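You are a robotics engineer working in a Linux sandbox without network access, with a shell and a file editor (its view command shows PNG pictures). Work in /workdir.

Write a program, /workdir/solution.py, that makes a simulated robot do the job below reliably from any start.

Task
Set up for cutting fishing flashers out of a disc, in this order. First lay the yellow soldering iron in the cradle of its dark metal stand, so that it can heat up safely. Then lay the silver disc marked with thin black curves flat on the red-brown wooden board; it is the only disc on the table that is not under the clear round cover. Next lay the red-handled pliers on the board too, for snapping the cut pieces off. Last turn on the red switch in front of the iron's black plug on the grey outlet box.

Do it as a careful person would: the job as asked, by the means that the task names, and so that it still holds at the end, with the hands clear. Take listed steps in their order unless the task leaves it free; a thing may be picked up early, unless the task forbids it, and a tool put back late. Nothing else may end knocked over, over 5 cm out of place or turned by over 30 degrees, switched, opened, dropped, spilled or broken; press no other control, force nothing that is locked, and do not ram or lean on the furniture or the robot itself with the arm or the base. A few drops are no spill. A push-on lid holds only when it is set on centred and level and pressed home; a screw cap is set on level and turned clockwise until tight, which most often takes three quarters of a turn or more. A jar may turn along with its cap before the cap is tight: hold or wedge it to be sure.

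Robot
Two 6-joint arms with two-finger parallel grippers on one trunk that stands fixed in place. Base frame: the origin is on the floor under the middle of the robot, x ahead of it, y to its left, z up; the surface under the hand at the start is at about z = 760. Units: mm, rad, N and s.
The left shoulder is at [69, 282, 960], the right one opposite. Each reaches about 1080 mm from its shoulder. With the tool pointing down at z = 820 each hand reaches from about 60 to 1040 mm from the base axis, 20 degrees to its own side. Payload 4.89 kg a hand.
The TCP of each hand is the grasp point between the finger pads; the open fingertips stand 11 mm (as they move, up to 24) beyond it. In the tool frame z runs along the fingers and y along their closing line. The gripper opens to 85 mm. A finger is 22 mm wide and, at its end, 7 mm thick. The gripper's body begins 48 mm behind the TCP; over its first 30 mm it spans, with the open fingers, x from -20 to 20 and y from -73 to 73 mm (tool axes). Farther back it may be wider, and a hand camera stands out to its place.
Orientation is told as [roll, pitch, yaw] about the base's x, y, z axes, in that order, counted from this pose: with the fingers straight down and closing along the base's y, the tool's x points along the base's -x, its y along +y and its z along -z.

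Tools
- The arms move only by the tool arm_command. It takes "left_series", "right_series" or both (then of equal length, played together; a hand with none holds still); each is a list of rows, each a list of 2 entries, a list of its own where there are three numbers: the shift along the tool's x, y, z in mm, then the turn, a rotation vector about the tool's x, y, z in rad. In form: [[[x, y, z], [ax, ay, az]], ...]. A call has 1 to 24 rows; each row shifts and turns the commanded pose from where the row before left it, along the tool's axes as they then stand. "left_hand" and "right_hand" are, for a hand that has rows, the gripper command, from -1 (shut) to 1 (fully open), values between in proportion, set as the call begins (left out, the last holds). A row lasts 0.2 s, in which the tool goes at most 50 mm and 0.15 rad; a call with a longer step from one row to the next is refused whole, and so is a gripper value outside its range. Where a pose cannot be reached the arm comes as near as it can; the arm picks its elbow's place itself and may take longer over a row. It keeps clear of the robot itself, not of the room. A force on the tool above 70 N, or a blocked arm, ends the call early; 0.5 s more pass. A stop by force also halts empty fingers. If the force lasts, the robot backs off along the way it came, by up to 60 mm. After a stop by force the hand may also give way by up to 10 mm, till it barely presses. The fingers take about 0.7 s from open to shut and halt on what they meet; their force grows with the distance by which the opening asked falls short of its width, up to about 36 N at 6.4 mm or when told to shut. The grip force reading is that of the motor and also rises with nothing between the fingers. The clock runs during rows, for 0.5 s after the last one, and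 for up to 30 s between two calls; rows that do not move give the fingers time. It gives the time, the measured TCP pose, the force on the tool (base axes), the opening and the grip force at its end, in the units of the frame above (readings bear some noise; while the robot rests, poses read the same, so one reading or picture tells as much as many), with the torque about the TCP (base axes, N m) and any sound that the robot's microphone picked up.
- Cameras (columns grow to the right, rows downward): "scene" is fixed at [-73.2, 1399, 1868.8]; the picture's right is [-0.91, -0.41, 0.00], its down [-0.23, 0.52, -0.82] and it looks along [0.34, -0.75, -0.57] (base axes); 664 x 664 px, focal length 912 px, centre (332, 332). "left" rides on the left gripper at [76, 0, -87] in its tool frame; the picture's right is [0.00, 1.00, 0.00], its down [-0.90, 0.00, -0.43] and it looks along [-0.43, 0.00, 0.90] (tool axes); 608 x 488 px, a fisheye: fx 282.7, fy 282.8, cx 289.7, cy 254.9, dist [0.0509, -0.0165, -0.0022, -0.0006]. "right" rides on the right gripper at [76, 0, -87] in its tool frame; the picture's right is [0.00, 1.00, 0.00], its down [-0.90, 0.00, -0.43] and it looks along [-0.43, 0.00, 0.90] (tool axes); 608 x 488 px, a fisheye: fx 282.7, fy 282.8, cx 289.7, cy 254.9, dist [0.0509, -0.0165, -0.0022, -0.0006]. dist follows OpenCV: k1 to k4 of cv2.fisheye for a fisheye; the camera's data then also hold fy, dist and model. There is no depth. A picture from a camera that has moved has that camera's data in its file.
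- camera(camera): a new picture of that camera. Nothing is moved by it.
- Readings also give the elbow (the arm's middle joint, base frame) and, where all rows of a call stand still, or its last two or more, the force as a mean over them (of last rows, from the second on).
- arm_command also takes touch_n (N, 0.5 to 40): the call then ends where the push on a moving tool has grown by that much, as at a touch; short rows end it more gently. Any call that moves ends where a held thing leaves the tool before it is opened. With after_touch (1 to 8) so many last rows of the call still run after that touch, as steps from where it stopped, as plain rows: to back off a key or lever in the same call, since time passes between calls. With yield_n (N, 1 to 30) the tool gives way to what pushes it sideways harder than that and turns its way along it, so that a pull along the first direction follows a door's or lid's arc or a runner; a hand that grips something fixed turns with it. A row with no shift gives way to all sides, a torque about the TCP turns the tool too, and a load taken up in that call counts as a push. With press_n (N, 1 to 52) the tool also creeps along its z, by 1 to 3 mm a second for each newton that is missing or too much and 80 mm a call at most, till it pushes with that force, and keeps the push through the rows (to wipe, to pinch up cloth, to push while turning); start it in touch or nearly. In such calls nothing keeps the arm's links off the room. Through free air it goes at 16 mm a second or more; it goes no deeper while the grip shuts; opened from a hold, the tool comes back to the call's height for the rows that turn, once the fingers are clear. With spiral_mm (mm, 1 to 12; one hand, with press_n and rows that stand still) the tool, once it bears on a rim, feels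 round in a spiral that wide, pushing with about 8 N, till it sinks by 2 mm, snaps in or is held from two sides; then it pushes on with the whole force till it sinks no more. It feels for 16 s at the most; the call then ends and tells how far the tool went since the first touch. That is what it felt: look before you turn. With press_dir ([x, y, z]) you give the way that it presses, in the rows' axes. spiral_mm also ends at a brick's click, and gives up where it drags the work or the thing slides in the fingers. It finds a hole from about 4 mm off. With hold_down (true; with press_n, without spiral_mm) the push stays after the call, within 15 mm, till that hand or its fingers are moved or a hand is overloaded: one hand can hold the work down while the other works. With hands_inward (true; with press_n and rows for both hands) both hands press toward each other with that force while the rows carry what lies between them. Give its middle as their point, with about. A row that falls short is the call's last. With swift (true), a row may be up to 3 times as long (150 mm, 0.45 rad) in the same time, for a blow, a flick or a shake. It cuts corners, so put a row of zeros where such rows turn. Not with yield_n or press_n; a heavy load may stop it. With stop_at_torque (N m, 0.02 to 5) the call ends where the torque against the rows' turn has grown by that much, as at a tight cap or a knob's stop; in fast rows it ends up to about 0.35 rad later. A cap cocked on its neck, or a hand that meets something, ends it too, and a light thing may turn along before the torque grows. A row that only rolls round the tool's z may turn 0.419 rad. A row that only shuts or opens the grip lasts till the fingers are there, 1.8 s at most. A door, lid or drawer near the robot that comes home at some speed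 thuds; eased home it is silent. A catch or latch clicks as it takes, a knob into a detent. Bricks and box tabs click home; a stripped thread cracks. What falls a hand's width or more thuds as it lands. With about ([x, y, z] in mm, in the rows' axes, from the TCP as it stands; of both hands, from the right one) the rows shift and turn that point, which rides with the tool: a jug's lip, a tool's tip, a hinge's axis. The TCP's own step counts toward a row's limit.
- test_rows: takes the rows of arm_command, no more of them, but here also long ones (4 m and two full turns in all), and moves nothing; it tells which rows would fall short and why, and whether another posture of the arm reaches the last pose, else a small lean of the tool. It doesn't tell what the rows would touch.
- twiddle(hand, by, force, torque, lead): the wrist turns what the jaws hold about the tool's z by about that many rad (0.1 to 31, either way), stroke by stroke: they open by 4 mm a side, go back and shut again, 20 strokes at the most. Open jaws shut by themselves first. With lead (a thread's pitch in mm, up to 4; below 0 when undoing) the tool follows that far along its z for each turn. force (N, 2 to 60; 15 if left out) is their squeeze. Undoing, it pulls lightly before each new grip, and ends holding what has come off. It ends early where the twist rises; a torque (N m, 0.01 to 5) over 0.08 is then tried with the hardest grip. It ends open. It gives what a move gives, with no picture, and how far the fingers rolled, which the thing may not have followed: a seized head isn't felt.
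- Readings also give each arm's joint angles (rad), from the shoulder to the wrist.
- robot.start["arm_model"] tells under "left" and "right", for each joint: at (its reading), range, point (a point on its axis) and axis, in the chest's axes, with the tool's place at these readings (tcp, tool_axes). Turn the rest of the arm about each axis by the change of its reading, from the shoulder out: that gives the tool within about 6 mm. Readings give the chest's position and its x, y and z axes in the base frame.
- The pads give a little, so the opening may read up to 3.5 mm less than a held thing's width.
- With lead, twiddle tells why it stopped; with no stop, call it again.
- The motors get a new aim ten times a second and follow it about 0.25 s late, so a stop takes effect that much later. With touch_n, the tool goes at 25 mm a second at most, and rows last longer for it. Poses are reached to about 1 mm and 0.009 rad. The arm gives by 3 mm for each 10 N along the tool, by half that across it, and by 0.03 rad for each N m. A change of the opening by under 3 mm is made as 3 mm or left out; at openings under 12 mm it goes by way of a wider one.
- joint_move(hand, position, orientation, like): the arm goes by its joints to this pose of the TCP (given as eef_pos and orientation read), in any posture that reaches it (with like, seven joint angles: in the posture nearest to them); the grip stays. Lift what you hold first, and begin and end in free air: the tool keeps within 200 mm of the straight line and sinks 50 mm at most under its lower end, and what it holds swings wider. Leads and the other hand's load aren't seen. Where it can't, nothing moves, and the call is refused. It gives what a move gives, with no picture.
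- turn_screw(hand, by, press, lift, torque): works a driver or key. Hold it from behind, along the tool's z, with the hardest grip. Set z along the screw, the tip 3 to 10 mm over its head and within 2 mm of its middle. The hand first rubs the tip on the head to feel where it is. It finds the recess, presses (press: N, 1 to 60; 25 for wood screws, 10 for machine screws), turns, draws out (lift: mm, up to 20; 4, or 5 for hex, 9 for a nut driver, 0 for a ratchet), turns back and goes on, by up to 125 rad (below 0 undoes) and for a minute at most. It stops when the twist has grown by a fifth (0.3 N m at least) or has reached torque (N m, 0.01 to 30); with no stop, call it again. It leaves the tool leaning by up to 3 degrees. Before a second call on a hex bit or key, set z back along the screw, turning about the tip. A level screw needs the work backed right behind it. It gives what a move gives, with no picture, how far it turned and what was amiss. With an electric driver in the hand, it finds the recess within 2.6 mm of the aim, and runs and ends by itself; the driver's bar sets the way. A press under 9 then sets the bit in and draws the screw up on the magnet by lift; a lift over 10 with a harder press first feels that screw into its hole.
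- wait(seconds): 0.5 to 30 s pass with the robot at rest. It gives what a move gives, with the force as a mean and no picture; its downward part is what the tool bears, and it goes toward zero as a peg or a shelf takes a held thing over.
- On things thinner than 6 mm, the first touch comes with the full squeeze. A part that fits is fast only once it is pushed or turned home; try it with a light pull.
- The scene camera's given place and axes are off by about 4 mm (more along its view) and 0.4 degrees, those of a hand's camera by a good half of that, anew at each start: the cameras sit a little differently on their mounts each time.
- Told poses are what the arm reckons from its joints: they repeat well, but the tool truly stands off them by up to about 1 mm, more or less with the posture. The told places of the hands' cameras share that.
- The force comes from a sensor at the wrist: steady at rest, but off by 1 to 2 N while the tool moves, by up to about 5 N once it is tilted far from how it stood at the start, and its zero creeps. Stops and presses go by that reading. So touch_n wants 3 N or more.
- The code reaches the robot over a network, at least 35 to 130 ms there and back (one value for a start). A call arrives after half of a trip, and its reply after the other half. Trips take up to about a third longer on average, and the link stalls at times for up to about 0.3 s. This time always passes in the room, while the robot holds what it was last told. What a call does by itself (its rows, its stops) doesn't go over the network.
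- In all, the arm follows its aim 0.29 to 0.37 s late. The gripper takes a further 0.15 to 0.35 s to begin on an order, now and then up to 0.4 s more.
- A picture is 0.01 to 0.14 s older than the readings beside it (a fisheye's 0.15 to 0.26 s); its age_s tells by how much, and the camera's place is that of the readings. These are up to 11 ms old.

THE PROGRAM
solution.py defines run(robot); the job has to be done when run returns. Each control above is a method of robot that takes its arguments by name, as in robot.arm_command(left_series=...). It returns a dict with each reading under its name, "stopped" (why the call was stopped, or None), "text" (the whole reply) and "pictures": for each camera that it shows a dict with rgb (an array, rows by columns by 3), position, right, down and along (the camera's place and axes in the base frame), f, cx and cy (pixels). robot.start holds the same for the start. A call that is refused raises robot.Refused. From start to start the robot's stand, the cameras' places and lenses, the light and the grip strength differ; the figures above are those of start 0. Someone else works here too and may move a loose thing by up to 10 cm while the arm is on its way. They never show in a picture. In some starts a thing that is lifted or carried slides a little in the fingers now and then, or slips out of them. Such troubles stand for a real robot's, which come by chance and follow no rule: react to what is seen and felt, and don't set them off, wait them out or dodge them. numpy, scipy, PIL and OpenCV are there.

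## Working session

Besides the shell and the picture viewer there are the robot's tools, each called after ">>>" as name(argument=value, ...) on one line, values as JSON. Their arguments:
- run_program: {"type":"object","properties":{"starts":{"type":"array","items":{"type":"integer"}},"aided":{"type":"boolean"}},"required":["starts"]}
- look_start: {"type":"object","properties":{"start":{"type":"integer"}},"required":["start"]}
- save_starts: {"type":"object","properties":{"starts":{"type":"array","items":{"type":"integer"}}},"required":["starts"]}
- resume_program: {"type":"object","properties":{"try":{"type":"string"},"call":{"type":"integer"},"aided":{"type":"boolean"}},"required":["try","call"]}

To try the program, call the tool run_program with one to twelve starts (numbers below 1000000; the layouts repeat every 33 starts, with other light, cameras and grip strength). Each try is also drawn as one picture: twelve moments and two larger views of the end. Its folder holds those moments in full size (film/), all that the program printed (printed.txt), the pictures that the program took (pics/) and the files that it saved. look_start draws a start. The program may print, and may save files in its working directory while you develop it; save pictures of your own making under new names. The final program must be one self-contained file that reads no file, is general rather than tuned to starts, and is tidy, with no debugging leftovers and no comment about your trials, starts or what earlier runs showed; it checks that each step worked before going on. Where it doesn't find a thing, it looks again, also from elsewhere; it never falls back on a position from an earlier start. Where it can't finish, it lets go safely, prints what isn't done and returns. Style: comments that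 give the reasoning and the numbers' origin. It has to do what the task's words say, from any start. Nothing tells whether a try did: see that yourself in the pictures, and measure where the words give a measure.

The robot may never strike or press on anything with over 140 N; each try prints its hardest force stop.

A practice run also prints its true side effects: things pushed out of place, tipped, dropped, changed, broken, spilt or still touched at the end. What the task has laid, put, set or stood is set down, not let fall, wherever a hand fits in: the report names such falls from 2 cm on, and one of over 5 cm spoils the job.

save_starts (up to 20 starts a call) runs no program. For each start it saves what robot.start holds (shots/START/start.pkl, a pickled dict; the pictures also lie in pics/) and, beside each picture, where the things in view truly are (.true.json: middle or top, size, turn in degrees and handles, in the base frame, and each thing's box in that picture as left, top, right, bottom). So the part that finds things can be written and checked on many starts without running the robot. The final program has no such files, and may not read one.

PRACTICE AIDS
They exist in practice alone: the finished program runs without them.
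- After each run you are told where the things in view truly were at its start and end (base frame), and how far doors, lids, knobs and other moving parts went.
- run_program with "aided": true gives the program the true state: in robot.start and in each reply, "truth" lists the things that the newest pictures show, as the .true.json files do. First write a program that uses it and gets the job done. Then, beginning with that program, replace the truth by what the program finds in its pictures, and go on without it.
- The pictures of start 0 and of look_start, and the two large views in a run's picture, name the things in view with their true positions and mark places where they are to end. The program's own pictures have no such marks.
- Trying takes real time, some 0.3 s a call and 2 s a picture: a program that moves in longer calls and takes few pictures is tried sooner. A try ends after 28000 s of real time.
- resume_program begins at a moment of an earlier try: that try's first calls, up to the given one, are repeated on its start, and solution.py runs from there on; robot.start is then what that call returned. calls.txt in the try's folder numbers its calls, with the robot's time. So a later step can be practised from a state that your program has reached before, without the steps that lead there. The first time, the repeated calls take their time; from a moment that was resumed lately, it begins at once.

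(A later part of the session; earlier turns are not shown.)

>>> run_program(starts=[2,3,4,5,6,7,8,9,10,11], aided=true)

```text
start 2: the program ran to its end; ended at 79 s after 59 calls; force stops 0; side effects: none; picture: runs/008_start2/film.png
truly, at the start (base frame, mm): soldering iron middle [762.0, 3.0, 782.0], turned -90.0 degrees; iron stand cradle top [550.0, -110.0, 784.0], turned -90.0 degrees; marked disc middle [460.0, 170.0, 847.0], turned -90.0 degrees; teak board middle [750.0, 235.0, 766.0], turned -90.0 degrees; pliers middle [673.0, -493.0, 768.0], turned -72.0 degrees; first outlet switch middle [801.0, -347.0, 802.0], turned to -14.0 degrees (shut -14.0, open 14.0); bead jar lid middle [460.0, 170.0, 839.0], turned -90.0 degrees; bead jar middle [460.0, 170.0, 801.0], turned -90.0 degrees; brass wool middle [655.0, -315.0, 785.0], turned -70.0 degrees; second outlet switch middle [801.0, -450.0, 802.0], turned to -14.0 degrees (shut -14.0, open 14.0); tip cleaner pot middle [655.0, -315.0, 779.0], turned -70.0 degrees; soldering iron plug middle [875.0, -347.0, 827.0], turned -90.0 degrees; fume fan plug middle [875.0, -450.0, 827.0], turned -90.0 degrees; third outlet switch middle [801.0, -553.0, 802.0], turned to -14.0 degrees (shut -14.0, open 14.0); iron stand middle [550.0, -100.0, 787.0], turned -90.0 degrees; soldering iron cord middle [943.0, -212.0, 784.0]
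truly, at the end (base frame, mm): soldering iron middle [533.0, -114.0, 814.0], turned -86.0 degrees; iron stand cradle top [550.0, -110.0, 784.0], turned -90.0 degrees; marked disc middle [707.0, 300.0, 773.0], turned -90.0 degrees; teak board middle [750.0, 235.0, 766.0], turned -90.0 degrees; pliers middle [646.0, -490.0, 768.0], turned -57.0 degrees; first outlet switch middle [801.0, -347.0, 802.0], turned to -14.0 degrees (shut -14.0, open 14.0); soldering iron plug middle [875.0, -347.0, 827.0], turned -90.0 degrees; fume fan plug middle [875.0, -450.0, 827.0], turned -90.0 degrees; soldering iron cord middle [825.0, -260.0, 794.0]; second outlet switch middle [801.0, -450.0, 802.0], turned to -14.0 degrees (shut -14.0, open 14.0); brass wool middle [656.0, -316.0, 785.0], turned -73.0 degrees; third outlet switch middle [801.0, -553.0, 802.0], turned to -14.0 degrees (shut -14.0, open 14.0); tip cleaner pot middle [655.0, -315.0, 779.0], turned -70.0 degrees; fume fan cord middle [1045.0, -253.0, 789.0]; red scrap tray middle [470.0, 700.0, 771.0], turned -90.0 degrees; spoilt leaf middle [453.0, 700.0, 765.0], turned -82.0 degrees
truly, parts that move: first outlet switch turns from -14 (shut) to 14 (open) degrees: -14 at the start, -14 to -14 on the way, -14 at the end; second outlet switch turns from -14 (shut) to 14 (open) degrees: -14 at the start, -14 to -14 on the way, -14 at the end; third outlet switch turns from -14 (shut) to 14 (open) degrees: -14 at the start, -14 to -14 on the way, -14 at the end; fume fan switch turns from -14 (shut) to 14 (open) degrees: -14 at the start, -14 to -14 on the way, -14 at the end
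 svR 4.0 [ 623. -393.  768.] -72.0 1 inhand [ -21. -213.  334.] 85.2
  stand 7.6 [500.   0. 787.] -90.0 0 inhand [  7.  -0. 136.] 85.2
10.2 None left go [796.9   3.  914.4] -> [775.2  -6.7 913.5] ang 0.005 F [-0.2  0.3 -1.3] w 85.2 q [0.3, 1.3, 0.0, 0.0, 1.0, 1.5, 0.3] None
  iron0 10.2 [712. 103. 782.] -90.0 7 inhand [-26.   9. 130.] 85.2
13.4 None left go [762.  -5. 858.] -> [740.6 -15.6 857. ] ang 0.004 F [ 0.6  0.2 -0.5] w 55.2 q [0.4, 0.9, 0.0, 1.0, 1.9, 1.6, -1.2] None
  iron0b 13.4 [712. 103. 782.] -90.0 7 inhand [19. 21. 75.] 55.2
14.3 None left go [762.  -5. 828.] -> [740.5 -15.3 827.3] ang 0.006 F [ 0.6 -0.2  0.1] w 55.2 q [0.4, 0.9, 0.0, 1.1, 2.0, 1.6, -1.2] None
15.6 None left go [762.  -5. 788.] -> [741.3 -15.  787.6] ang 0.006 F [0.4 0.1 0.1] w 55.2 q [0.4, 1.0, 0.0, 1.1, 2.0, 1.6, -1.2] None
19.0 None left go [762.  -5. 848.] -> [741.  -14.8 847.1] ang 0.006 F [ 0.  -0.1 -1.8] w 26.4 q [0.4, 0.9, 0.0, 1.0, 1.9, 1.6, -1.2] None
  iron2 19.0 [691. 102. 841.] -89.0 7 inhand [17.  0.  6.] 26.4
21.7 None left go [ 550. -121.  852.] -> [ 528.9 -131.1  851.3] ang 0.006 F [ 0.9  0.3 -1.7] w 26.4 q [0.7, 0.7, 0.0, 1.4, 2.1, 1.6, -0.9] None
  iron3 21.7 [479. -14. 845.] -89.0 7 inhand [17.  0.  6.] 26.4
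22.7 None left go [ 550. -121.  852.] -> [ 528.9 -131.1  850.9] ang 0.006 F [ 1.   0.  -1.7] w 26.4 q [0.7, 0.7, 0.0, 1.4, 2.1, 1.6, -0.9] None
23.9 None left go [ 550. -121.  815.] -> [ 529.9 -131.7  823.3] ang 0.01 F [-0.4  3.3 18.7] w 26.4 q [0.7, 0.7, 0.0, 1.4, 2.2, 1.6, -0.9] None
  iron5 27.7 [483. -14. 814.] -86.0 8 inhand [ 17.   6. 139.] 50.8
  disc0 30.8 [410. 270. 847.] -90.0 0 inhand [ 11.  -1. 123.] 84.9
  disc1 37.0 [410. 270. 847.] -90.0 0 inhand [ -0.  31. 121.] 34.1
  disc4 42.5 [411. 271. 869.] -90.0 0 inhand [-0. -0. 62.] 1.2
  disc5 46.1 [654. 395. 834.] -85.0 36 inhand [-0.  0. 62.] 1.2
  disc6 47.4 [654. 395. 810.] -85.0 36 inhand [-0.  0. 63.] 1.2
  disc11 58.1 [657. 400. 773.] -90.0 0 inhand [-57.  20. 218.] 85.2
  pl0 64.2 [ 623. -393.  768.] -72.0 1 inhand [  3.  -1. 154.] 85.2
  pl1 67.9 [ 623. -393.  768.] -72.0 1 inhand [12.  8. 83.] 77.2
  pl2 72.0 [ 594. -391.  768.] -54.0 1 inhand [ 3. 35. 16.] 17.7
73.4 None right go [ 676.4 -479.5  871. ] -> [ 677.2 -478.7  853.9] ang 0.003 F [-0.5  0.1 -0.5] w 0.0 q [-0.3, 0.5, 0.0, 1.8, 2.2, 1.6, -2.2] stopped in row 5 (right hand): the held thing left the tool; the commanded pose is now the measured one
LOST pliers
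  pl5 75.8 [ 596. -390.  768.] -57.0 1 inhand [  1.  32. 226.] 85.2

start 3: the program ran to its end; ended at 88 s after 65 calls; force stops 0; side effects: marked disc was let fall 5 cm into its place; picture: runs/008_start3/film.png
truly, at the start (base frame, mm): soldering iron middle [812.0, 53.0, 782.0], turned -90.0 degrees; iron stand cradle top [600.0, -60.0, 784.0], turned -90.0 degrees; marked disc middle [510.0, 220.0, 847.0], turned -90.0 degrees; teak board middle [800.0, 285.0, 766.0], turned -90.0 degrees; pliers middle [723.0, -443.0, 768.0], turned -72.0 degrees; first outlet switch middle [851.0, -297.0, 802.0], turned to -14.0 degrees (shut -14.0, open 14.0); bead jar lid middle [510.0, 220.0, 839.0], turned -90.0 degrees; bead jar middle [510.0, 220.0, 801.0], turned -90.0 degrees; brass wool middle [705.0, -265.0, 785.0], turned -70.0 degrees; tip cleaner pot middle [705.0, -265.0, 779.0], turned -70.0 degrees; second outlet switch middle [851.0, -400.0, 802.0], turned to -14.0 degrees (shut -14.0, open 14.0); soldering iron plug middle [925.0, -297.0, 827.0], turned -90.0 degrees; fume fan plug middle [925.0, -400.0, 827.0], turned -90.0 degrees; third outlet switch middle [851.0, -503.0, 802.0], turned to -14.0 degrees (shut -14.0, open 14.0); iron stand middle [600.0, -50.0, 787.0], turned -90.0 degrees
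truly, at the end (base frame, mm): soldering iron middle [814.0, 53.0, 782.0], turned -90.0 degrees; iron stand cradle top [597.0, -64.0, 784.0], turned -90.0 degrees; marked disc middle [532.0, 314.0, 761.0], turned -95.0 degrees; teak board middle [800.0, 285.0, 766.0], turned -90.0 degrees; pliers middle [743.0, 176.0, 780.0], turned -74.0 degrees; first outlet switch middle [851.0, -297.0, 802.0], turned to -14.0 degrees (shut -14.0, open 14.0); soldering iron plug middle [925.0, -297.0, 827.0], turned -90.0 degrees; fume fan plug middle [925.0, -400.0, 827.0], turned -90.0 degrees; second outlet switch middle [851.0, -400.0, 802.0], turned to -14.0 degrees (shut -14.0, open 14.0); soldering iron cord middle [994.0, -162.0, 784.0]; brass wool middle [705.0, -265.0, 785.0], turned -70.0 degrees; tip cleaner pot middle [705.0, -265.0, 779.0], turned -70.0 degrees; fume fan cord middle [1095.0, -203.0, 789.0]; third outlet switch middle [851.0, -503.0, 802.0], turned to -14.0 degrees (shut -14.0, open 14.0); bead jar lid middle [509.0, 207.0, 839.0], turned -74.0 degrees; bead jar middle [509.0, 207.0, 801.0], turned -74.0 degrees
truly, parts that move: first outlet switch turns from -14 (shut) to 14 (open) degrees: -14 at the start, -14 to -14 on the way, -14 at the end; second outlet switch turns from -14 (shut) to 14 (open) degrees: -14 at the start, -14 to -14 on the way, -14 at the end; third outlet switch turns from -14 (shut) to 14 (open) degrees: -14 at the start, -14 to -14 on the way, -14 at the end; fume fan switch turns from -14 (shut) to 14 (open) degrees: -14 at the start, -14 to -14 on the way, -14 at the end
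0.9, 0.9, -1.6] None
37.8 None left go [541.  273.7 847. ] -> [489.  248.7 844.5] ang 0.009 F [0.7 1.3 2.3] w 34.3 q [-0.3, 0.8, 0.0, 1.7, 0.9, 0.8, -1.6] None
41.4 None left go [489.  248.4 864.6] -> [438.  223.4 862.4] ang 0.012 F [0.8 1.7 1.6] w 0.0 q [-0.3, 0.7, 0.0, 1.9, 1.0, 0.8, -1.6] None
  disc4 41.4 [432. 364. 761.] -95.0 0 inhand [ -36.  102. -125.] 0.0
45.6 None left go [779.4 388.5 868.7] -> [728.2 364.3 867.9] ang 0.009 F [1.2 0.7 1.3] w 0.0 q [-0.3, 0.9, 0.0, 1.1, 1.2, 1.0, -1.1] None
  disc5 45.6 [432. 364. 761.] -95.0 0 inhand [145.   2. 177.] 0.0
47.0 None left go [779.4 388.5 845.7] -> [728.4 364.3 844.7] ang 0.008 F [2.  0.7 1.4] w 0.0 q [-0.3, 0.9, 0.0, 1.1, 1.2, 1.0, -1.1] None
  disc6 47.0 [432. 364. 761.] -95.0 0 inhand [145. -17. 163.] 0.0
50.6 None left go [784.2 397.  805.3] -> [733.3 371.9 804.1] ang 0.008 F [1.6 1.  1.8] w 26.0 q [-0.3, 1.0, 0.0, 1.1, 1.3, 1.0, -1.1] None
52.3 None left go [785.5 399.1 805.9] -> [734.8 374.6 804.9] ang 0.005 F [1.7 0.6 1.3] w 26.0 q [-0.3, 0.9, 0.0, 1.2, 1.6, 1.1, -1.0] None
54.2 None left go [749.8 400.6 804.9] -> [698.8 376.1 803.9] ang 0.008 F [1.6 0.3 1.1] w 26.0 q [-0.3, 0.8, 0.0, 1.4, 1.6, 1.1, -1.0] None
55.9 None left go [698.8 376.1 923.9] -> [647.2 351.8 922.7] ang 0.009 F [-0.1  0.4 -0.3] w 26.0 q [-0.1, 0.3, 0.0, 1.8, 2.1, 1.6, -0.6] None
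57.6 None left go [766.9 330.  996.4] -> [714.5 305.5 994.7] ang 0.006 F [ 0.9 -0.3 -0.1] w 84.8 q [-0.0, 0.6, 0.0, 1.1, 1.4, 1.6, -0.0] None
  disc11 57.6 [432. 364. 761.] -95.0 0 inhand [106.  10. 277.] 84.8
60.2 None left go [ 450  480 1050] -> [ 396.9  455.1 1045.8] ang 0.007 F [0.  0.6 0. ] w 84.8 q [-0.5, -0.4, 0.0, 2.2, 1.7, 1.6, -0.5] None
  pl0 62.1 [ 623. -393.  768.] -72.0 1 inhand [  2.  -1. 154.] 85.2
  pl1 65.6 [ 623. -393.  768.] -72.0 1 inhand [12.  8. 83.] 77.2
  pl2 70.2 [ 624. -393.  768.] -72.0 1 inhand [13.  7. 13.] 52.9
  pl3 72.0 [ 625. -393.  857.] -72.0 1 inhand [13.  6. 14.] 52.9
77.2 None right go [750. 185. 871.] -> [746.8 182.6 870.1] ang 0.006 F [ 0.4  0.3 -1.8] w 51.7 q [0.6, 1.4, 0.0, 0.0, 1.4, 1.6, -1.3] None
  pl4 77.2 [642. 224. 854.] -74.0 5 inhand [ 7.  7. 16.] 51.7
83.8 None right go [748.3 184.6 935.7] -> [747.  183.6 865.1] ang 0.004 F [ 0.5  0.2 -0.3] w 85.2 q [0.6, 1.4, 0.0, 0.0, 1.4, 1.6, -1.3] None
  pl5 83.8 [643. 226. 780.] -74.0 1 inhand [ 7.  6. 85.] 85.2
87.5 None right go [ 897.9 -297.   924.4] -> [ 889.3 -274.9  853.6] ang 0.097 F [ 0.3  0.5 -0.5] w 85.2 q [0.0, 1.4, 0.0, 0.0, 1.1, 1.6, -0.1] None

start 4: the program ran to its end; ended at 87 s after 65 calls; force stops 0; side effects: none; picture: runs/008_start4/film.png
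truly, at the start (base frame, mm): soldering iron middle [762.0, 53.0, 782.0], turned -90.0 degrees; iron stand cradle top [550.0, -60.0, 784.0], turned -90.0 degrees; marked disc middle [460.0, 220.0, 847.0], turned -90.0 degrees; teak board middle [750.0, 285.0, 766.0], turned -90.0 degrees; pliers middle [673.0, -443.0, 768.0], turned -72.0 degrees; first outlet switch middle [801.0, -297.0, 802.0], turned to -14.0 degrees (shut -14.0, open 14.0); brass wool middle [655.0, -265.0, 785.0], turned -70.0 degrees; tip cleaner pot middle [655.0, -265.0, 779.0], turned -70.0 degrees; bead jar lid middle [460.0, 220.0, 839.0], turned -90.0 degrees; second outlet switch middle [801.0, -400.0, 802.0], turned to -14.0 degrees (shut -14.0, open 14.0); bead jar middle [460.0, 220.0, 801.0], turned -90.0 degrees; soldering iron plug middle [875.0, -297.0, 827.0], turned -90.0 degrees; fume fan plug middle [875.0, -400.0, 827.0], turned -90.0 degrees; third outlet switch middle [801.0, -503.0, 802.0], turned to -14.0 degrees (shut -14.0, open 14.0); iron stand middle [550.0, -50.0, 787.0], turned -90.0 degrees; dusty carbon filter middle [969.0, 260.0, 854.0], turned -90.0 degrees
truly, at the end (base frame, mm): soldering iron middle [550.0, -62.0, 801.0], turned -90.0 degrees; iron stand cradle top [550.0, -60.0, 784.0], turned -90.0 degrees; marked disc middle [707.0, 348.0, 773.0], turned -90.0 degrees; teak board middle [750.0, 285.0, 766.0], turned -90.0 degrees; pliers middle [607.0, -451.0, 768.0], turned -92.0 degrees; first outlet switch middle [801.0, -297.0, 802.0], turned to -14.0 degrees (shut -14.0, open 14.0); soldering iron plug middle [875.0, -297.0, 827.0], turned -90.0 degrees; fume fan plug middle [875.0, -400.0, 827.0], turned -90.0 degrees; soldering iron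 cord middle [832.0, -211.0, 793.0]; second outlet switch middle [801.0, -400.0, 802.0], turned to -14.0 degrees (shut -14.0, open 14.0); brass wool middle [655.0, -265.0, 785.0], turned -70.0 degrees; third outlet switch middle [801.0, -503.0, 802.0], turned to -14.0 degrees (shut -14.0, open 14.0); tip cleaner pot middle [655.0, -265.0, 779.0], turned -70.0 degrees; fume fan cord middle [1045.0, -203.0, 789.0]; bead jar lid middle [456.0, 219.0, 839.0], turned -84.0 degrees; bead jar middle [456.0, 219.0, 801.0], turned -84.0 degrees
truly, parts that move: first outlet switch turns from -14 (shut) to 14 (open) degrees: -14 at the start, -14 to -14 on the way, -14 at the end; second outlet switch turns from -14 (shut) to 14 (open) degrees: -14 at the start, -14 to -14 on the way, -14 at the end; third outlet switch turns from -14 (shut) to 14 (open) degrees: -14 at the start, -14 to -14 on the way, -14 at the end; fume fan switch turns from -14 (shut) to 14 (open) degrees: -14 at the start, -14 to -14 on the way, -14 at the end
  svL 1.5 [700. 335. 766.] -90.0 0 inhand [-137.   25.  313.] 85.3
  svR 3.2 [ 623. -393.  768.] -72.0 1 inhand [ -21. -164.  333.] 85.3
  stand 6.8 [500.   0. 787.] -90.0 0 inhand [  7.  -1. 136.] 85.3
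  iron0 8.6 [712. 103. 782.] -90.0 7 inhand [ -6.  -1. 138.] 85.3
  iron0b 12.6 [712. 103. 782.] -90.0 7 inhand [ 7.  0. 76.] 55.1
  iron2 17.8 [711. 103. 842.] -90.0 7 inhand [ 8. -0.  6.] 26.5
  iron3 20.6 [500. -13. 846.] -90.0 7 inhand [8. 0. 6.] 26.5
  iron5 27.2 [500. -12. 801.] -90.0 4 inhand [  9.   0. 140.] 51.3
  disc0 30.5 [410. 270. 847.] -90.0 0 inhand [ 11.  -0. 124.] 85.3
  disc1 36.7 [410. 270. 847.] -90.0 0 inhand [  1.  31. 122.] 33.5
  disc4 42.4 [411. 271. 868.] -90.0 0 inhand [ 0.  0. 63.] 1.1
  disc5 46.1 [655. 394. 832.] -84.0 36 inhand [ 0.  1. 64.] 1.1
  disc6 47.5 [655. 394. 810.] -84.0 36 inhand [ 0.  0. 64.] 1.1
  disc11 58.0 [657. 398. 773.] -90.0 0 inhand [-56.  18. 219.] 85.3
  pl0 62.3 [ 623. -393.  768.] -72.0 1 inhand [  4.  -1. 154.] 85.3
  pl1 65.9 [ 623. -393.  768.] -72.0 1 inhand [12.  9. 83.] 77.2
68.4 None right go [ 676.4 -429.5  781. ] -> [ 677.7 -429.3  785.8] ang 0.01 F [-3.8  0.  14.2] w 78.8 q [-0.2, 0.6, 0.0, 1.8, 2.4, 1.6, -2.1] None
  pl2 70.1 [ 557. -401.  768.] -92.0 1 inhand [ 2. 75. 15.] 0.0
  pl3 71.9 [ 557. -401.  768.] -92.0 1 inhand [  2.  75. 102.] 0.0
  pl4 76.9 [ 557. -401.  768.] -92.0 1 inhand [586. 264. 104.] 0.0
  pl5 83.7 [ 557. -401.  768.] -92.0 1 inhand [585. 266. 166.] 85.3

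start 5: the program ran to its end; ended at 88 s after 65 calls; force stops 0; side effects: none; picture: runs/008_start5/film.png
truly, at the start (base frame, mm): soldering iron middle [712.0, 203.0, 782.0], turned -90.0 degrees; iron stand cradle top [500.0, 90.0, 784.0], turned -90.0 degrees; marked disc middle [410.0, 370.0, 847.0], turned -90.0 degrees; teak board middle [700.0, 435.0, 766.0], turned -90.0 degrees; pliers middle [623.0, -293.0, 768.0], turned -72.0 degrees; first outlet switch middle [751.0, -147.0, 802.0], turned to -14.0 degrees (shut -14.0, open 14.0); brass wool middle [605.0, -115.0, 785.0], turned -70.0 degrees; tip cleaner pot middle [605.0, -115.0, 779.0], turned -70.0 degrees; soldering iron plug middle [825.0, -147.0, 827.0], turned -90.0 degrees; bead jar lid middle [410.0, 370.0, 839.0], turned -90.0 degrees; second outlet switch middle [751.0, -250.0, 802.0], turned to -14.0 degrees (shut -14.0, open 14.0); fume fan plug middle [825.0, -250.0, 827.0], turned -90.0 degrees; iron stand middle [500.0, 100.0, 787.0], turned -90.0 degrees; bead jar middle [410.0, 370.0, 801.0], turned -90.0 degrees; soldering iron cord middle [893.0, -12.0, 784.0]; third outlet switch middle [751.0, -353.0, 802.0], turned to -14.0 degrees (shut -14.0, open 14.0)
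truly, at the end (base frame, mm): soldering iron middle [500.0, 88.0, 801.0], turned -90.0 degrees; iron stand cradle top [500.0, 90.0, 784.0], turned -90.0 degrees; marked disc middle [657.0, 498.0, 773.0], turned -89.0 degrees; teak board middle [700.0, 435.0, 766.0], turned -90.0 degrees; pliers middle [643.0, 267.0, 780.0], turned -72.0 degrees; first outlet switch middle [751.0, -147.0, 802.0], turned to -14.0 degrees (shut -14.0, open 14.0); soldering iron plug middle [825.0, -147.0, 827.0], turned -90.0 degrees; fume fan plug middle [825.0, -250.0, 827.0], turned -90.0 degrees; soldering iron cord middle [782.0, -61.0, 793.0]; second outlet switch middle [751.0, -250.0, 802.0], turned to -14.0 degrees (shut -14.0, open 14.0); brass wool middle [605.0, -115.0, 785.0], turned -70.0 degrees; tip cleaner pot middle [605.0, -115.0, 779.0], turned -70.0 degrees; third outlet switch middle [751.0, -353.0, 802.0], turned to -14.0 degrees (shut -14.0, open 14.0); fume fan cord middle [995.0, -53.0, 789.0]; bead jar lid middle [407.0, 369.0, 839.0], turned -88.0 degrees; bead jar middle [407.0, 369.0, 801.0], turned -88.0 degrees
truly, parts that move: first outlet switch turns from -14 (shut) to 14 (open) degrees: -14 at the start, -14 to -14 on the way, -14 at the end; second outlet switch turns from -14 (shut) to 14 (open) degrees: -14 at the start, -14 to -14 on the way, -14 at the end; third outlet switch turns from -14 (shut) to 14 (open) degrees: -14 at the start, -14 to -14 on the way, -14 at the end; fume fan switch turns from -14 (shut) to 14 (open) degrees: -14 at the start, -14 to -14 on the way, -14 at the end
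  svL 2.4 [700. 335. 766.] -90.0 0 inhand [-89. 175. 322.] 85.3
  svR 4.6 [ 623. -393.  768.] -72.0 1 inhand [ 26. -14. 343.] 85.3
  stand 7.6 [500.   0. 787.] -90.0 0 inhand [  7.  -0. 137.] 85.3
  iron0 9.4 [712. 103. 782.] -90.0 7 inhand [ -6.   0. 137.] 85.3
  iron0b 12.6 [712. 103. 782.] -90.0 7 inhand [ 8. -1. 77.] 55.2
  iron2 17.9 [711. 103. 841.] -90.0 7 inhand [ 8. -1.  7.] 26.5
  iron3 20.7 [499. -12. 846.] -90.0 7 inhand [ 9. -1.  6.] 26.5
  iron5 27.0 [500. -12. 801.] -90.0 5 inhand [  9.  -0. 141.] 51.2
  disc0 30.1 [410. 270. 847.] -90.0 0 inhand [ 10.  -0. 124.] 85.3
  disc1 37.1 [410. 270. 847.] -90.0 0 inhand [ -0.  31. 119.] 34.0
  disc4 42.8 [410. 269. 868.] -90.0 0 inhand [-1. -0. 61.] 1.3
  disc5 46.3 [655. 394. 834.] -85.0 36 inhand [-0. -1. 61.] 1.3
  disc6 47.7 [655. 394. 810.] -84.0 36 inhand [-0. -1. 62.] 1.3
  disc11 59.4 [657. 398. 773.] -89.0 0 inhand [-56.  18. 216.] 85.3
  pl0 62.8 [ 623. -393.  768.] -72.0 1 inhand [  1.  -0. 153.] 85.3
  pl1 66.4 [ 623. -393.  768.] -72.0 1 inhand [12.  7. 83.] 77.1
  pl2 71.0 [ 624. -393.  768.] -72.0 1 inhand [13.  6. 12.] 52.8
  pl3 72.7 [ 623. -393.  858.] -72.0 1 inhand [13.  6. 13.] 52.8
77.6 None right go [650. 335. 871.] -> [645.7 280.6 870.7] ang 0.003 F [ 0.2  0.  -1.9] w 52.8 q [0.7, 1.4, 0.0, 0.0, 1.4, 1.6, -1.1] None
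  pl4 77.6 [643. 166. 858.] -72.0 1 inhand [13.  7. 13.] 52.8
79.2 None right go [650. 335. 803.] -> [646.4 280.2 802.5] ang 0.005 F [ 0.3  0.1 -1.5] w 52.8 q [0.7, 1.3, 0.0, 0.3, 1.6, 1.6, -1.1] None
84.0 None right go [646.3 280.7 932.4] -> [644.5 279.2 885.8] ang 0.005 F [ 0.1 -0.1  0.2] w 85.3 q [0.7, 1.3, 0.0, 0.0, 1.4, 1.6, -1.1] None
  pl5 84.0 [643. 167. 780.] -72.0 1 inhand [ 12.   6. 106.] 85.3
87.6 None right go [ 797.9 -147.   924.4] -> [ 797.2 -147.8  876.2] ang 0.004 F [0.3 0.2 0.1] w 85.3 q [0.2, 1.0, 0.0, 0.7, 1.4, 1.5, 0.2] None

start 6: the program ran to its end; ended at 76 s after 59 calls; force stops 0; side effects: none; picture: runs/008_start6/film.png
truly, at the start (base frame, mm): soldering iron middle [712.0, 53.0, 782.0], turned -90.0 degrees; iron stand cradle top [500.0, -60.0, 784.0], turned -90.0 degrees; marked disc middle [410.0, 220.0, 847.0], turned -90.0 degrees; teak board middle [700.0, 285.0, 766.0], turned -90.0 degrees; pliers middle [623.0, -443.0, 768.0], turned -72.0 degrees; first outlet switch middle [751.0, -297.0, 802.0], turned to -14.0 degrees (shut -14.0, open 14.0); brass wool middle [605.0, -265.0, 785.0], turned -70.0 degrees; tip cleaner pot middle [605.0, -265.0, 779.0], turned -70.0 degrees; bead jar lid middle [410.0, 220.0, 839.0], turned -90.0 degrees; soldering iron plug middle [825.0, -297.0, 827.0], turned -90.0 degrees; bead jar middle [410.0, 220.0, 801.0], turned -90.0 degrees; second outlet switch middle [751.0, -400.0, 802.0], turned to -14.0 degrees (shut -14.0, open 14.0); iron stand middle [500.0, -50.0, 787.0], turned -90.0 degrees; fume fan plug middle [825.0, -400.0, 827.0], turned -90.0 degrees; third outlet switch middle [751.0, -503.0, 802.0], turned to -14.0 degrees (shut -14.0, open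 14.0); soldering iron cord middle [893.0, -162.0, 784.0]
truly, at the end (base frame, mm): soldering iron middle [500.0, -63.0, 801.0], turned -90.0 degrees; iron stand cradle top [500.0, -60.0, 784.0], turned -90.0 degrees; marked disc middle [658.0, 349.0, 773.0], turned -90.0 degrees; teak board middle [700.0, 285.0, 766.0], turned -90.0 degrees; pliers middle [616.0, -430.0, 768.0], turned -70.0 degrees; first outlet switch middle [751.0, -297.0, 802.0], turned to -14.0 degrees (shut -14.0, open 14.0); soldering iron plug middle [825.0, -297.0, 827.0], turned -90.0 degrees; fume fan plug middle [825.0, -400.0, 827.0], turned -90.0 degrees; soldering iron cord middle [782.0, -211.0, 793.0]; second outlet switch middle [751.0, -400.0, 802.0], turned to -14.0 degrees (shut -14.0, open 14.0); brass wool middle [605.0, -265.0, 785.0], turned -70.0 degrees; third outlet switch middle [751.0, -503.0, 802.0], turned to -14.0 degrees (shut -14.0, open 14.0); tip cleaner pot middle [605.0, -265.0, 779.0], turned -70.0 degrees; fume fan cord middle [995.0, -203.0, 789.0]; bead jar lid middle [410.0, 220.0, 839.0], turned -90.0 degrees; steel dish middle [615.0, 600.0, 771.0], turned -87.0 degrees
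truly, parts that move: first outlet switch turns from -14 (shut) to 14 (open) degrees: -14 at the start, -14 to -14 on the way, -14 at the end; second outlet switch turns from -14 (shut) to 14 (open) degrees: -14 at the start, -14 to -14 on the way, -14 at the end; third outlet switch turns from -14 (shut) to 14 (open) degrees: -14 at the start, -14 to -14 on the way, -14 at the end; fume fan switch turns from -14 (shut) to 14 (open) degrees: -14 at the start, -14 to -14 on the way, -14 at the end
  svL 1.4 [700. 335. 766.] -90.0 0 inhand [-89.  26. 322.] 85.1
  svR 2.8 [ 623. -393.  768.] -72.0 1 inhand [  26. -162.  343.] 85.1
  stand 5.5 [500.   0. 787.] -90.0 0 inhand [  7.  -0. 136.] 85.1
  iron0 7.3 [712. 103. 782.] -90.0 7 inhand [ -6.  -0. 137.] 85.1
  iron0b 10.5 [712. 103. 782.] -90.0 7 inhand [ 8.  1. 75.] 55.1
  iron2 16.4 [711. 104. 842.] -90.0 7 inhand [ 8. -1.  5.] 26.3
  iron3 19.2 [499. -13. 847.] -90.0 7 inhand [ 8. -0.  5.] 26.3
  iron5 25.8 [500. -13. 801.] -90.0 3 inhand [  9.   0. 140.] 51.1
  disc0 29.0 [410. 270. 847.] -90.0 0 inhand [ 11.   0. 125.] 85.1
  disc1 35.3 [410. 270. 847.] -90.0 0 inhand [  0.  33. 121.] 34.4
  disc4 40.9 [411. 270. 871.] -90.0 0 inhand [ 0.  1. 63.] 1.1
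  disc5 44.5 [655. 395. 833.] -84.0 36 inhand [ 1.  1. 63.] 1.1
  disc6 45.9 [655. 395. 810.] -84.0 36 inhand [ 1.  1. 63.] 1.1
  disc11 56.7 [658. 399. 773.] -90.0 0 inhand [-58.  18. 219.] 84.7
  pl0 60.6 [ 623. -393.  768.] -72.0 1 inhand [  1.   2. 155.] 85.1
  pl1 64.2 [ 623. -393.  768.] -72.0 1 inhand [12.  7. 84.] 77.3
  pl2 68.9 [ 623. -393.  768.] -72.0 1 inhand [11.  7. 13.] 52.5
70.6 None right go [ 626.4 -429.5  871. ] -> [ 626.7 -430.5  870.6] ang 0.004 F [-0.4  0.2 -0.9] w 40.0 q [-0.3, 0.4, 0.0, 1.9, 2.2, 1.6, -2.1] stopped in row 5 (right hand): the held thing left the tool; the commanded pose is now the measured one
LOST pliers
  pl5 72.8 [ 616. -380.  768.] -70.0 1 inhand [ -5.  10. 243.] 85.1

start 7: the program ran to its end; ended at 90 s after 65 calls; force stops 0; side effects: none; picture: runs/008_start7/film.png
truly, at the start (base frame, mm): soldering iron middle [762.0, 153.0, 782.0], turned -90.0 degrees; iron stand cradle top [550.0, 40.0, 784.0], turned -90.0 degrees; marked disc middle [460.0, 320.0, 847.0], turned -90.0 degrees; teak board middle [750.0, 385.0, 766.0], turned -90.0 degrees; pliers middle [673.0, -343.0, 768.0], turned -72.0 degrees; first outlet switch middle [801.0, -197.0, 802.0], turned to -14.0 degrees (shut -14.0, open 14.0); bead jar lid middle [460.0, 320.0, 839.0], turned -90.0 degrees; brass wool middle [655.0, -165.0, 785.0], turned -70.0 degrees; tip cleaner pot middle [655.0, -165.0, 779.0], turned -70.0 degrees; bead jar middle [460.0, 320.0, 801.0], turned -90.0 degrees; dusty carbon filter middle [969.0, 360.0, 854.0], turned -90.0 degrees; iron stand middle [550.0, 50.0, 787.0], turned -90.0 degrees; fume fan middle [998.0, 360.0, 835.0], turned -90.0 degrees; second outlet switch middle [801.0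, -300.0, 802.0], turned to -14.0 degrees (shut -14.0, open 14.0); soldering iron plug middle [875.0, -197.0, 827.0], turned -90.0 degrees; fume fan plug middle [875.0, -300.0, 827.0], turned -90.0 degrees
truly, at the end (base frame, mm): soldering iron middle [550.0, 38.0, 801.0], turned -90.0 degrees; iron stand cradle top [550.0, 40.0, 784.0], turned -90.0 degrees; marked disc middle [706.0, 450.0, 773.0], turned -90.0 degrees; teak board middle [750.0, 385.0, 766.0], turned -90.0 degrees; pliers middle [696.0, 221.0, 780.0], turned -72.0 degrees; first outlet switch middle [801.0, -197.0, 802.0], turned to -14.0 degrees (shut -14.0, open 14.0); soldering iron plug middle [875.0, -197.0, 827.0], turned -90.0 degrees; fume fan plug middle [875.0, -300.0, 827.0], turned -90.0 degrees; soldering iron cord middle [832.0, -111.0, 793.0]; second outlet switch middle [801.0, -300.0, 802.0], turned to -14.0 degrees (shut -14.0, open 14.0); brass wool middle [655.0, -165.0, 785.0], turned -70.0 degrees; tip cleaner pot middle [655.0, -165.0, 779.0], turned -70.0 degrees; third outlet switch middle [801.0, -403.0, 802.0], turned to -14.0 degrees (shut -14.0, open 14.0); fume fan cord middle [1045.0, -103.0, 789.0]; bead jar lid middle [457.0, 319.0, 839.0], turned -87.0 degrees; bead jar middle [457.0, 319.0, 801.0], turned -87.0 degrees
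truly, parts that move: first outlet switch turns from -14 (shut) to 14 (open) degrees: -14 at the start, -14 to -14 on the way, -14 at the end; second outlet switch turns from -14 (shut) to 14 (open) degrees: -14 at the start, -14 to -14 on the way, -14 at the end; third outlet switch turns from -14 (shut) to 14 (open) degrees: -14 at the start, -14 to -14 on the way, -14 at the end; fume fan switch turns from -14 (shut) to 14 (open) degrees: -14 at the start, -14 to -14 on the way, -14 at the end
  svL 1.4 [700. 335. 766.] -90.0 0 inhand [-137.  125.  313.] 85.2
  svR 3.4 [ 623. -393.  768.] -72.0 1 inhand [-21. -65. 333.] 85.2
  stand 5.7 [500.   0. 787.] -90.0 0 inhand [  6.   1. 135.] 85.2
  iron0 7.6 [712. 103. 782.] -90.0 7 inhand [ -8.   0. 136.] 85.2
  iron0b 11.1 [712. 103. 782.] -90.0 7 inhand [ 9.  0. 76.] 55.2
  iron2 16.8 [711. 103. 841.] -90.0 7 inhand [ 8. -0.  7.] 26.4
  iron3 19.8 [499. -12. 846.] -90.0 7 inhand [ 9. -1.  6.] 26.4
  iron5 26.8 [500. -12. 801.] -90.0 4 inhand [  9.   2. 141.] 51.2
  disc0 30.2 [410. 270. 847.] -90.0 0 inhand [ 10.   1. 123.] 85.2
  disc1 36.8 [410. 270. 847.] -90.0 0 inhand [ -2.  31. 119.] 34.0
  disc4 42.9 [409. 270. 869.] -90.0 0 inhand [-1. -0. 61.] 1.2
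  disc5 46.6 [654. 394. 835.] -85.0 36 inhand [-2. -1. 61.] 1.2
  disc6 48.2 [654. 395. 812.] -85.0 36 inhand [-1. -0. 61.] 1.2
  disc11 59.2 [656. 400. 773.] -90.0 0 inhand [-58.  18. 216.] 85.2
  pl0 63.4 [ 623. -393.  768.] -72.0 1 inhand [  3.  -1. 154.] 85.2
  pl1 67.1 [ 623. -393.  768.] -72.0 1 inhand [12.  9. 83.] 77.2
  pl2 72.0 [ 625. -393.  768.] -72.0 1 inhand [13.  7. 13.] 53.2
  pl3 73.9 [ 624. -393.  858.] -72.0 1 inhand [13.  7. 13.] 53.2
78.8 None right go [700. 285. 871.] -> [698.  235.2 871.2] ang 0.01 F [ 0.1  0.3 -2.4] w 53.2 q [0.7, 1.3, 0.0, 0.1, 1.4, 1.6, -1.2] None
  pl4 78.8 [645. 170. 858.] -72.0 1 inhand [14.  7. 13.] 53.2
80.6 None right go [700. 285. 803.] -> [698.6 235.5 803.7] ang 0.01 F [-0.2  0.8 -2.3] w 53.2 q [0.7, 1.3, 0.0, 0.3, 1.6, 1.6, -1.2] None
85.8 None right go [698.8 235.4 933. ] -> [697.6 234.  885.9] ang 0.005 F [ 0.   0.2 -0.4] w 85.2 q [0.7, 1.3, 0.0, 0.0, 1.4, 1.6, -1.2] None
  pl5 85.8 [646. 171. 780.] -72.0 1 inhand [ 13.   7. 106.] 85.2
89.5 None right go [ 847.9 -197.   924.4] -> [ 846.7 -198.2  875.9] ang 0.008 F [0.3 0.8 0.9] w 85.2 q [0.1, 1.1, 0.0, 0.4, 1.3, 1.5, 0.1] None

start 8: the program ran to its end; ended at 84 s after 65 calls; force stops 0; side effects: none; picture: runs/008_start8/film.png
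truly, at the start (base frame, mm): soldering iron middle [712.0, 153.0, 782.0], turned -90.0 degrees; iron stand cradle top [500.0, 40.0, 784.0], turned -90.0 degrees; marked disc middle [410.0, 320.0, 847.0], turned -90.0 degrees; teak board middle [700.0, 385.0, 766.0], turned -90.0 degrees; pliers middle [623.0, -343.0, 768.0], turned -72.0 degrees; first outlet switch middle [751.0, -197.0, 802.0], turned to -14.0 degrees (shut -14.0, open 14.0); brass wool middle [605.0, -165.0, 785.0], turned -70.0 degrees; tip cleaner pot middle [605.0, -165.0, 779.0], turned -70.0 degrees; dusty carbon filter middle [919.0, 360.0, 854.0], turned -90.0 degrees; fume fan switch middle [960.0, 320.0, 916.0], turned to -14.0 degrees (shut -14.0, open 14.0); soldering iron plug middle [825.0, -197.0, 827.0], turned -90.0 degrees; second outlet switch middle [751.0, -300.0, 802.0], turned to -14.0 degrees (shut -14.0, open 14.0); bead jar lid middle [410.0, 320.0, 839.0], turned -90.0 degrees; fume fan middle [948.0, 360.0, 835.0], turned -90.0 degrees; fume fan plug middle [825.0, -300.0, 827.0], turned -90.0 degrees; iron stand middle [500.0, 50.0, 787.0], turned -90.0 degrees
truly, at the end (base frame, mm): soldering iron middle [500.0, 38.0, 801.0], turned -90.0 degrees; iron stand cradle top [500.0, 40.0, 784.0], turned -90.0 degrees; marked disc middle [657.0, 449.0, 773.0], turned -90.0 degrees; teak board middle [700.0, 385.0, 766.0], turned -90.0 degrees; pliers middle [645.0, 266.0, 780.0], turned -71.0 degrees; first outlet switch middle [751.0, -197.0, 802.0], turned to -14.0 degrees (shut -14.0, open 14.0); soldering iron plug middle [825.0, -197.0, 827.0], turned -90.0 degrees; fume fan plug middle [825.0, -300.0, 827.0], turned -90.0 degrees; soldering iron cord middle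 [782.0, -110.0, 793.0]; second outlet switch middle [751.0, -300.0, 802.0], turned to -14.0 degrees (shut -14.0, open 14.0); brass wool middle [606.0, -166.0, 785.0], turned -71.0 degrees; tip cleaner pot middle [605.0, -165.0, 779.0], turned -70.0 degrees; third outlet switch middle [751.0, -403.0, 802.0], turned to -14.0 degrees (shut -14.0, open 14.0); fume fan cord middle [995.0, -103.0, 789.0]; bead jar lid middle [407.0, 319.0, 839.0], turned -87.0 degrees; bead jar middle [407.0, 319.0, 801.0], turned -87.0 degrees
truly, parts that move: first outlet switch turns from -14 (shut) to 14 (open) degrees: -14 at the start, -14 to -14 on the way, -14 at the end; fume fan switch turns from -14 (shut) to 14 (open) degrees: -14 at the start, -14 to -14 on the way, -14 at the end; second outlet switch turns from -14 (shut) to 14 (open) degrees: -14 at the start, -14 to -14 on the way, -14 at the end; third outlet switch turns from -14 (shut) to 14 (open) degrees: -14 at the start, -14 to -14 on the way, -14 at the end
  svL 1.3 [700. 335. 766.] -90.0 0 inhand [-88. 125. 322.] 85.2
  svR 3.1 [ 623. -393.  768.] -72.0 1 inhand [ 27. -64. 344.] 85.2
  stand 5.3 [500.   0. 787.] -90.0 0 inhand [  7.  -0. 136.] 85.2
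  iron0 7.1 [712. 103. 782.] -90.0 7 inhand [ -6.   0. 137.] 85.2
  iron0b 10.3 [712. 103. 782.] -90.0 7 inhand [ 8.  0. 76.] 55.2
  iron2 15.3 [711. 103. 842.] -90.0 7 inhand [ 8. -1.  6.] 26.5
  iron3 18.1 [500. -13. 846.] -90.0 9 inhand [ 8. -0.  7.] 26.5
  iron5 24.6 [500. -12. 801.] -90.0 4 inhand [ 10.   1. 142.] 51.2
  disc0 27.8 [410. 270. 847.] -90.0 0 inhand [ 11.  -1. 124.] 85.2
  disc1 34.2 [410. 270. 847.] -90.0 0 inhand [  0.  31. 120.] 34.5
  disc4 39.6 [410. 270. 869.] -90.0 0 inhand [ 0. -1. 62.] 1.2
  disc5 43.2 [655. 395. 833.] -85.0 36 inhand [-0.  0. 62.] 1.2
  disc6 44.6 [655. 395. 811.] -85.0 36 inhand [ 0. -0. 63.] 1.2
  disc11 55.0 [657. 399. 773.] -90.0 0 inhand [-56.  18. 218.] 85.2
  pl0 58.7 [ 623. -393.  768.] -72.0 1 inhand [  3.   0. 154.] 85.2
  pl1 62.3 [ 623. -393.  768.] -72.0 1 inhand [12.  8. 83.] 77.2
  pl2 66.7 [ 625. -392.  768.] -71.0 1 inhand [11.  6. 14.] 52.8
  pl3 68.4 [ 624. -392.  858.] -71.0 1 inhand [12.  6. 13.] 52.8
73.4 None right go [650. 285. 871.] -> [647.1 279.1 870.4] ang 0.004 F [ 0.3 -0.5 -2.3] w 52.8 q [0.7, 1.4, 0.0, 0.0, 1.4, 1.6, -1.1] None
  pl4 73.4 [644. 216. 856.] -71.0 1 inhand [12.  7. 14.] 52.8
75.0 None right go [650. 285. 803.] -> [648.5 279.1 802.5] ang 0.006 F [-0.4 -0.2 -1.5] w 52.8 q [0.7, 1.3, 0.0, 0.3, 1.6, 1.6, -1.1] None
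79.8 None right go [648.  278.7 933.7] -> [647.7 277.4 886.1] ang 0.007 F [-0.4  0.  -0.3] w 85.2 q [0.7, 1.4, 0.0, 0.0, 1.4, 1.6, -1.1] None
  pl5 79.8 [645. 216. 780.] -71.0 1 inhand [ 10.   7. 106.] 85.2
83.4 None right go [ 797.9 -197.   924.4] -> [ 798.5 -198.2  874.5] ang 0.01 F [-0.4  0.8  0.5] w 85.2 q [0.1, 1.0, 0.0, 0.8, 1.5, 1.5, 0.1] None

start 9: the program ran to its end; ended at 74 s after 59 calls; force stops 0; side effects: none; picture: runs/008_start9/film.png
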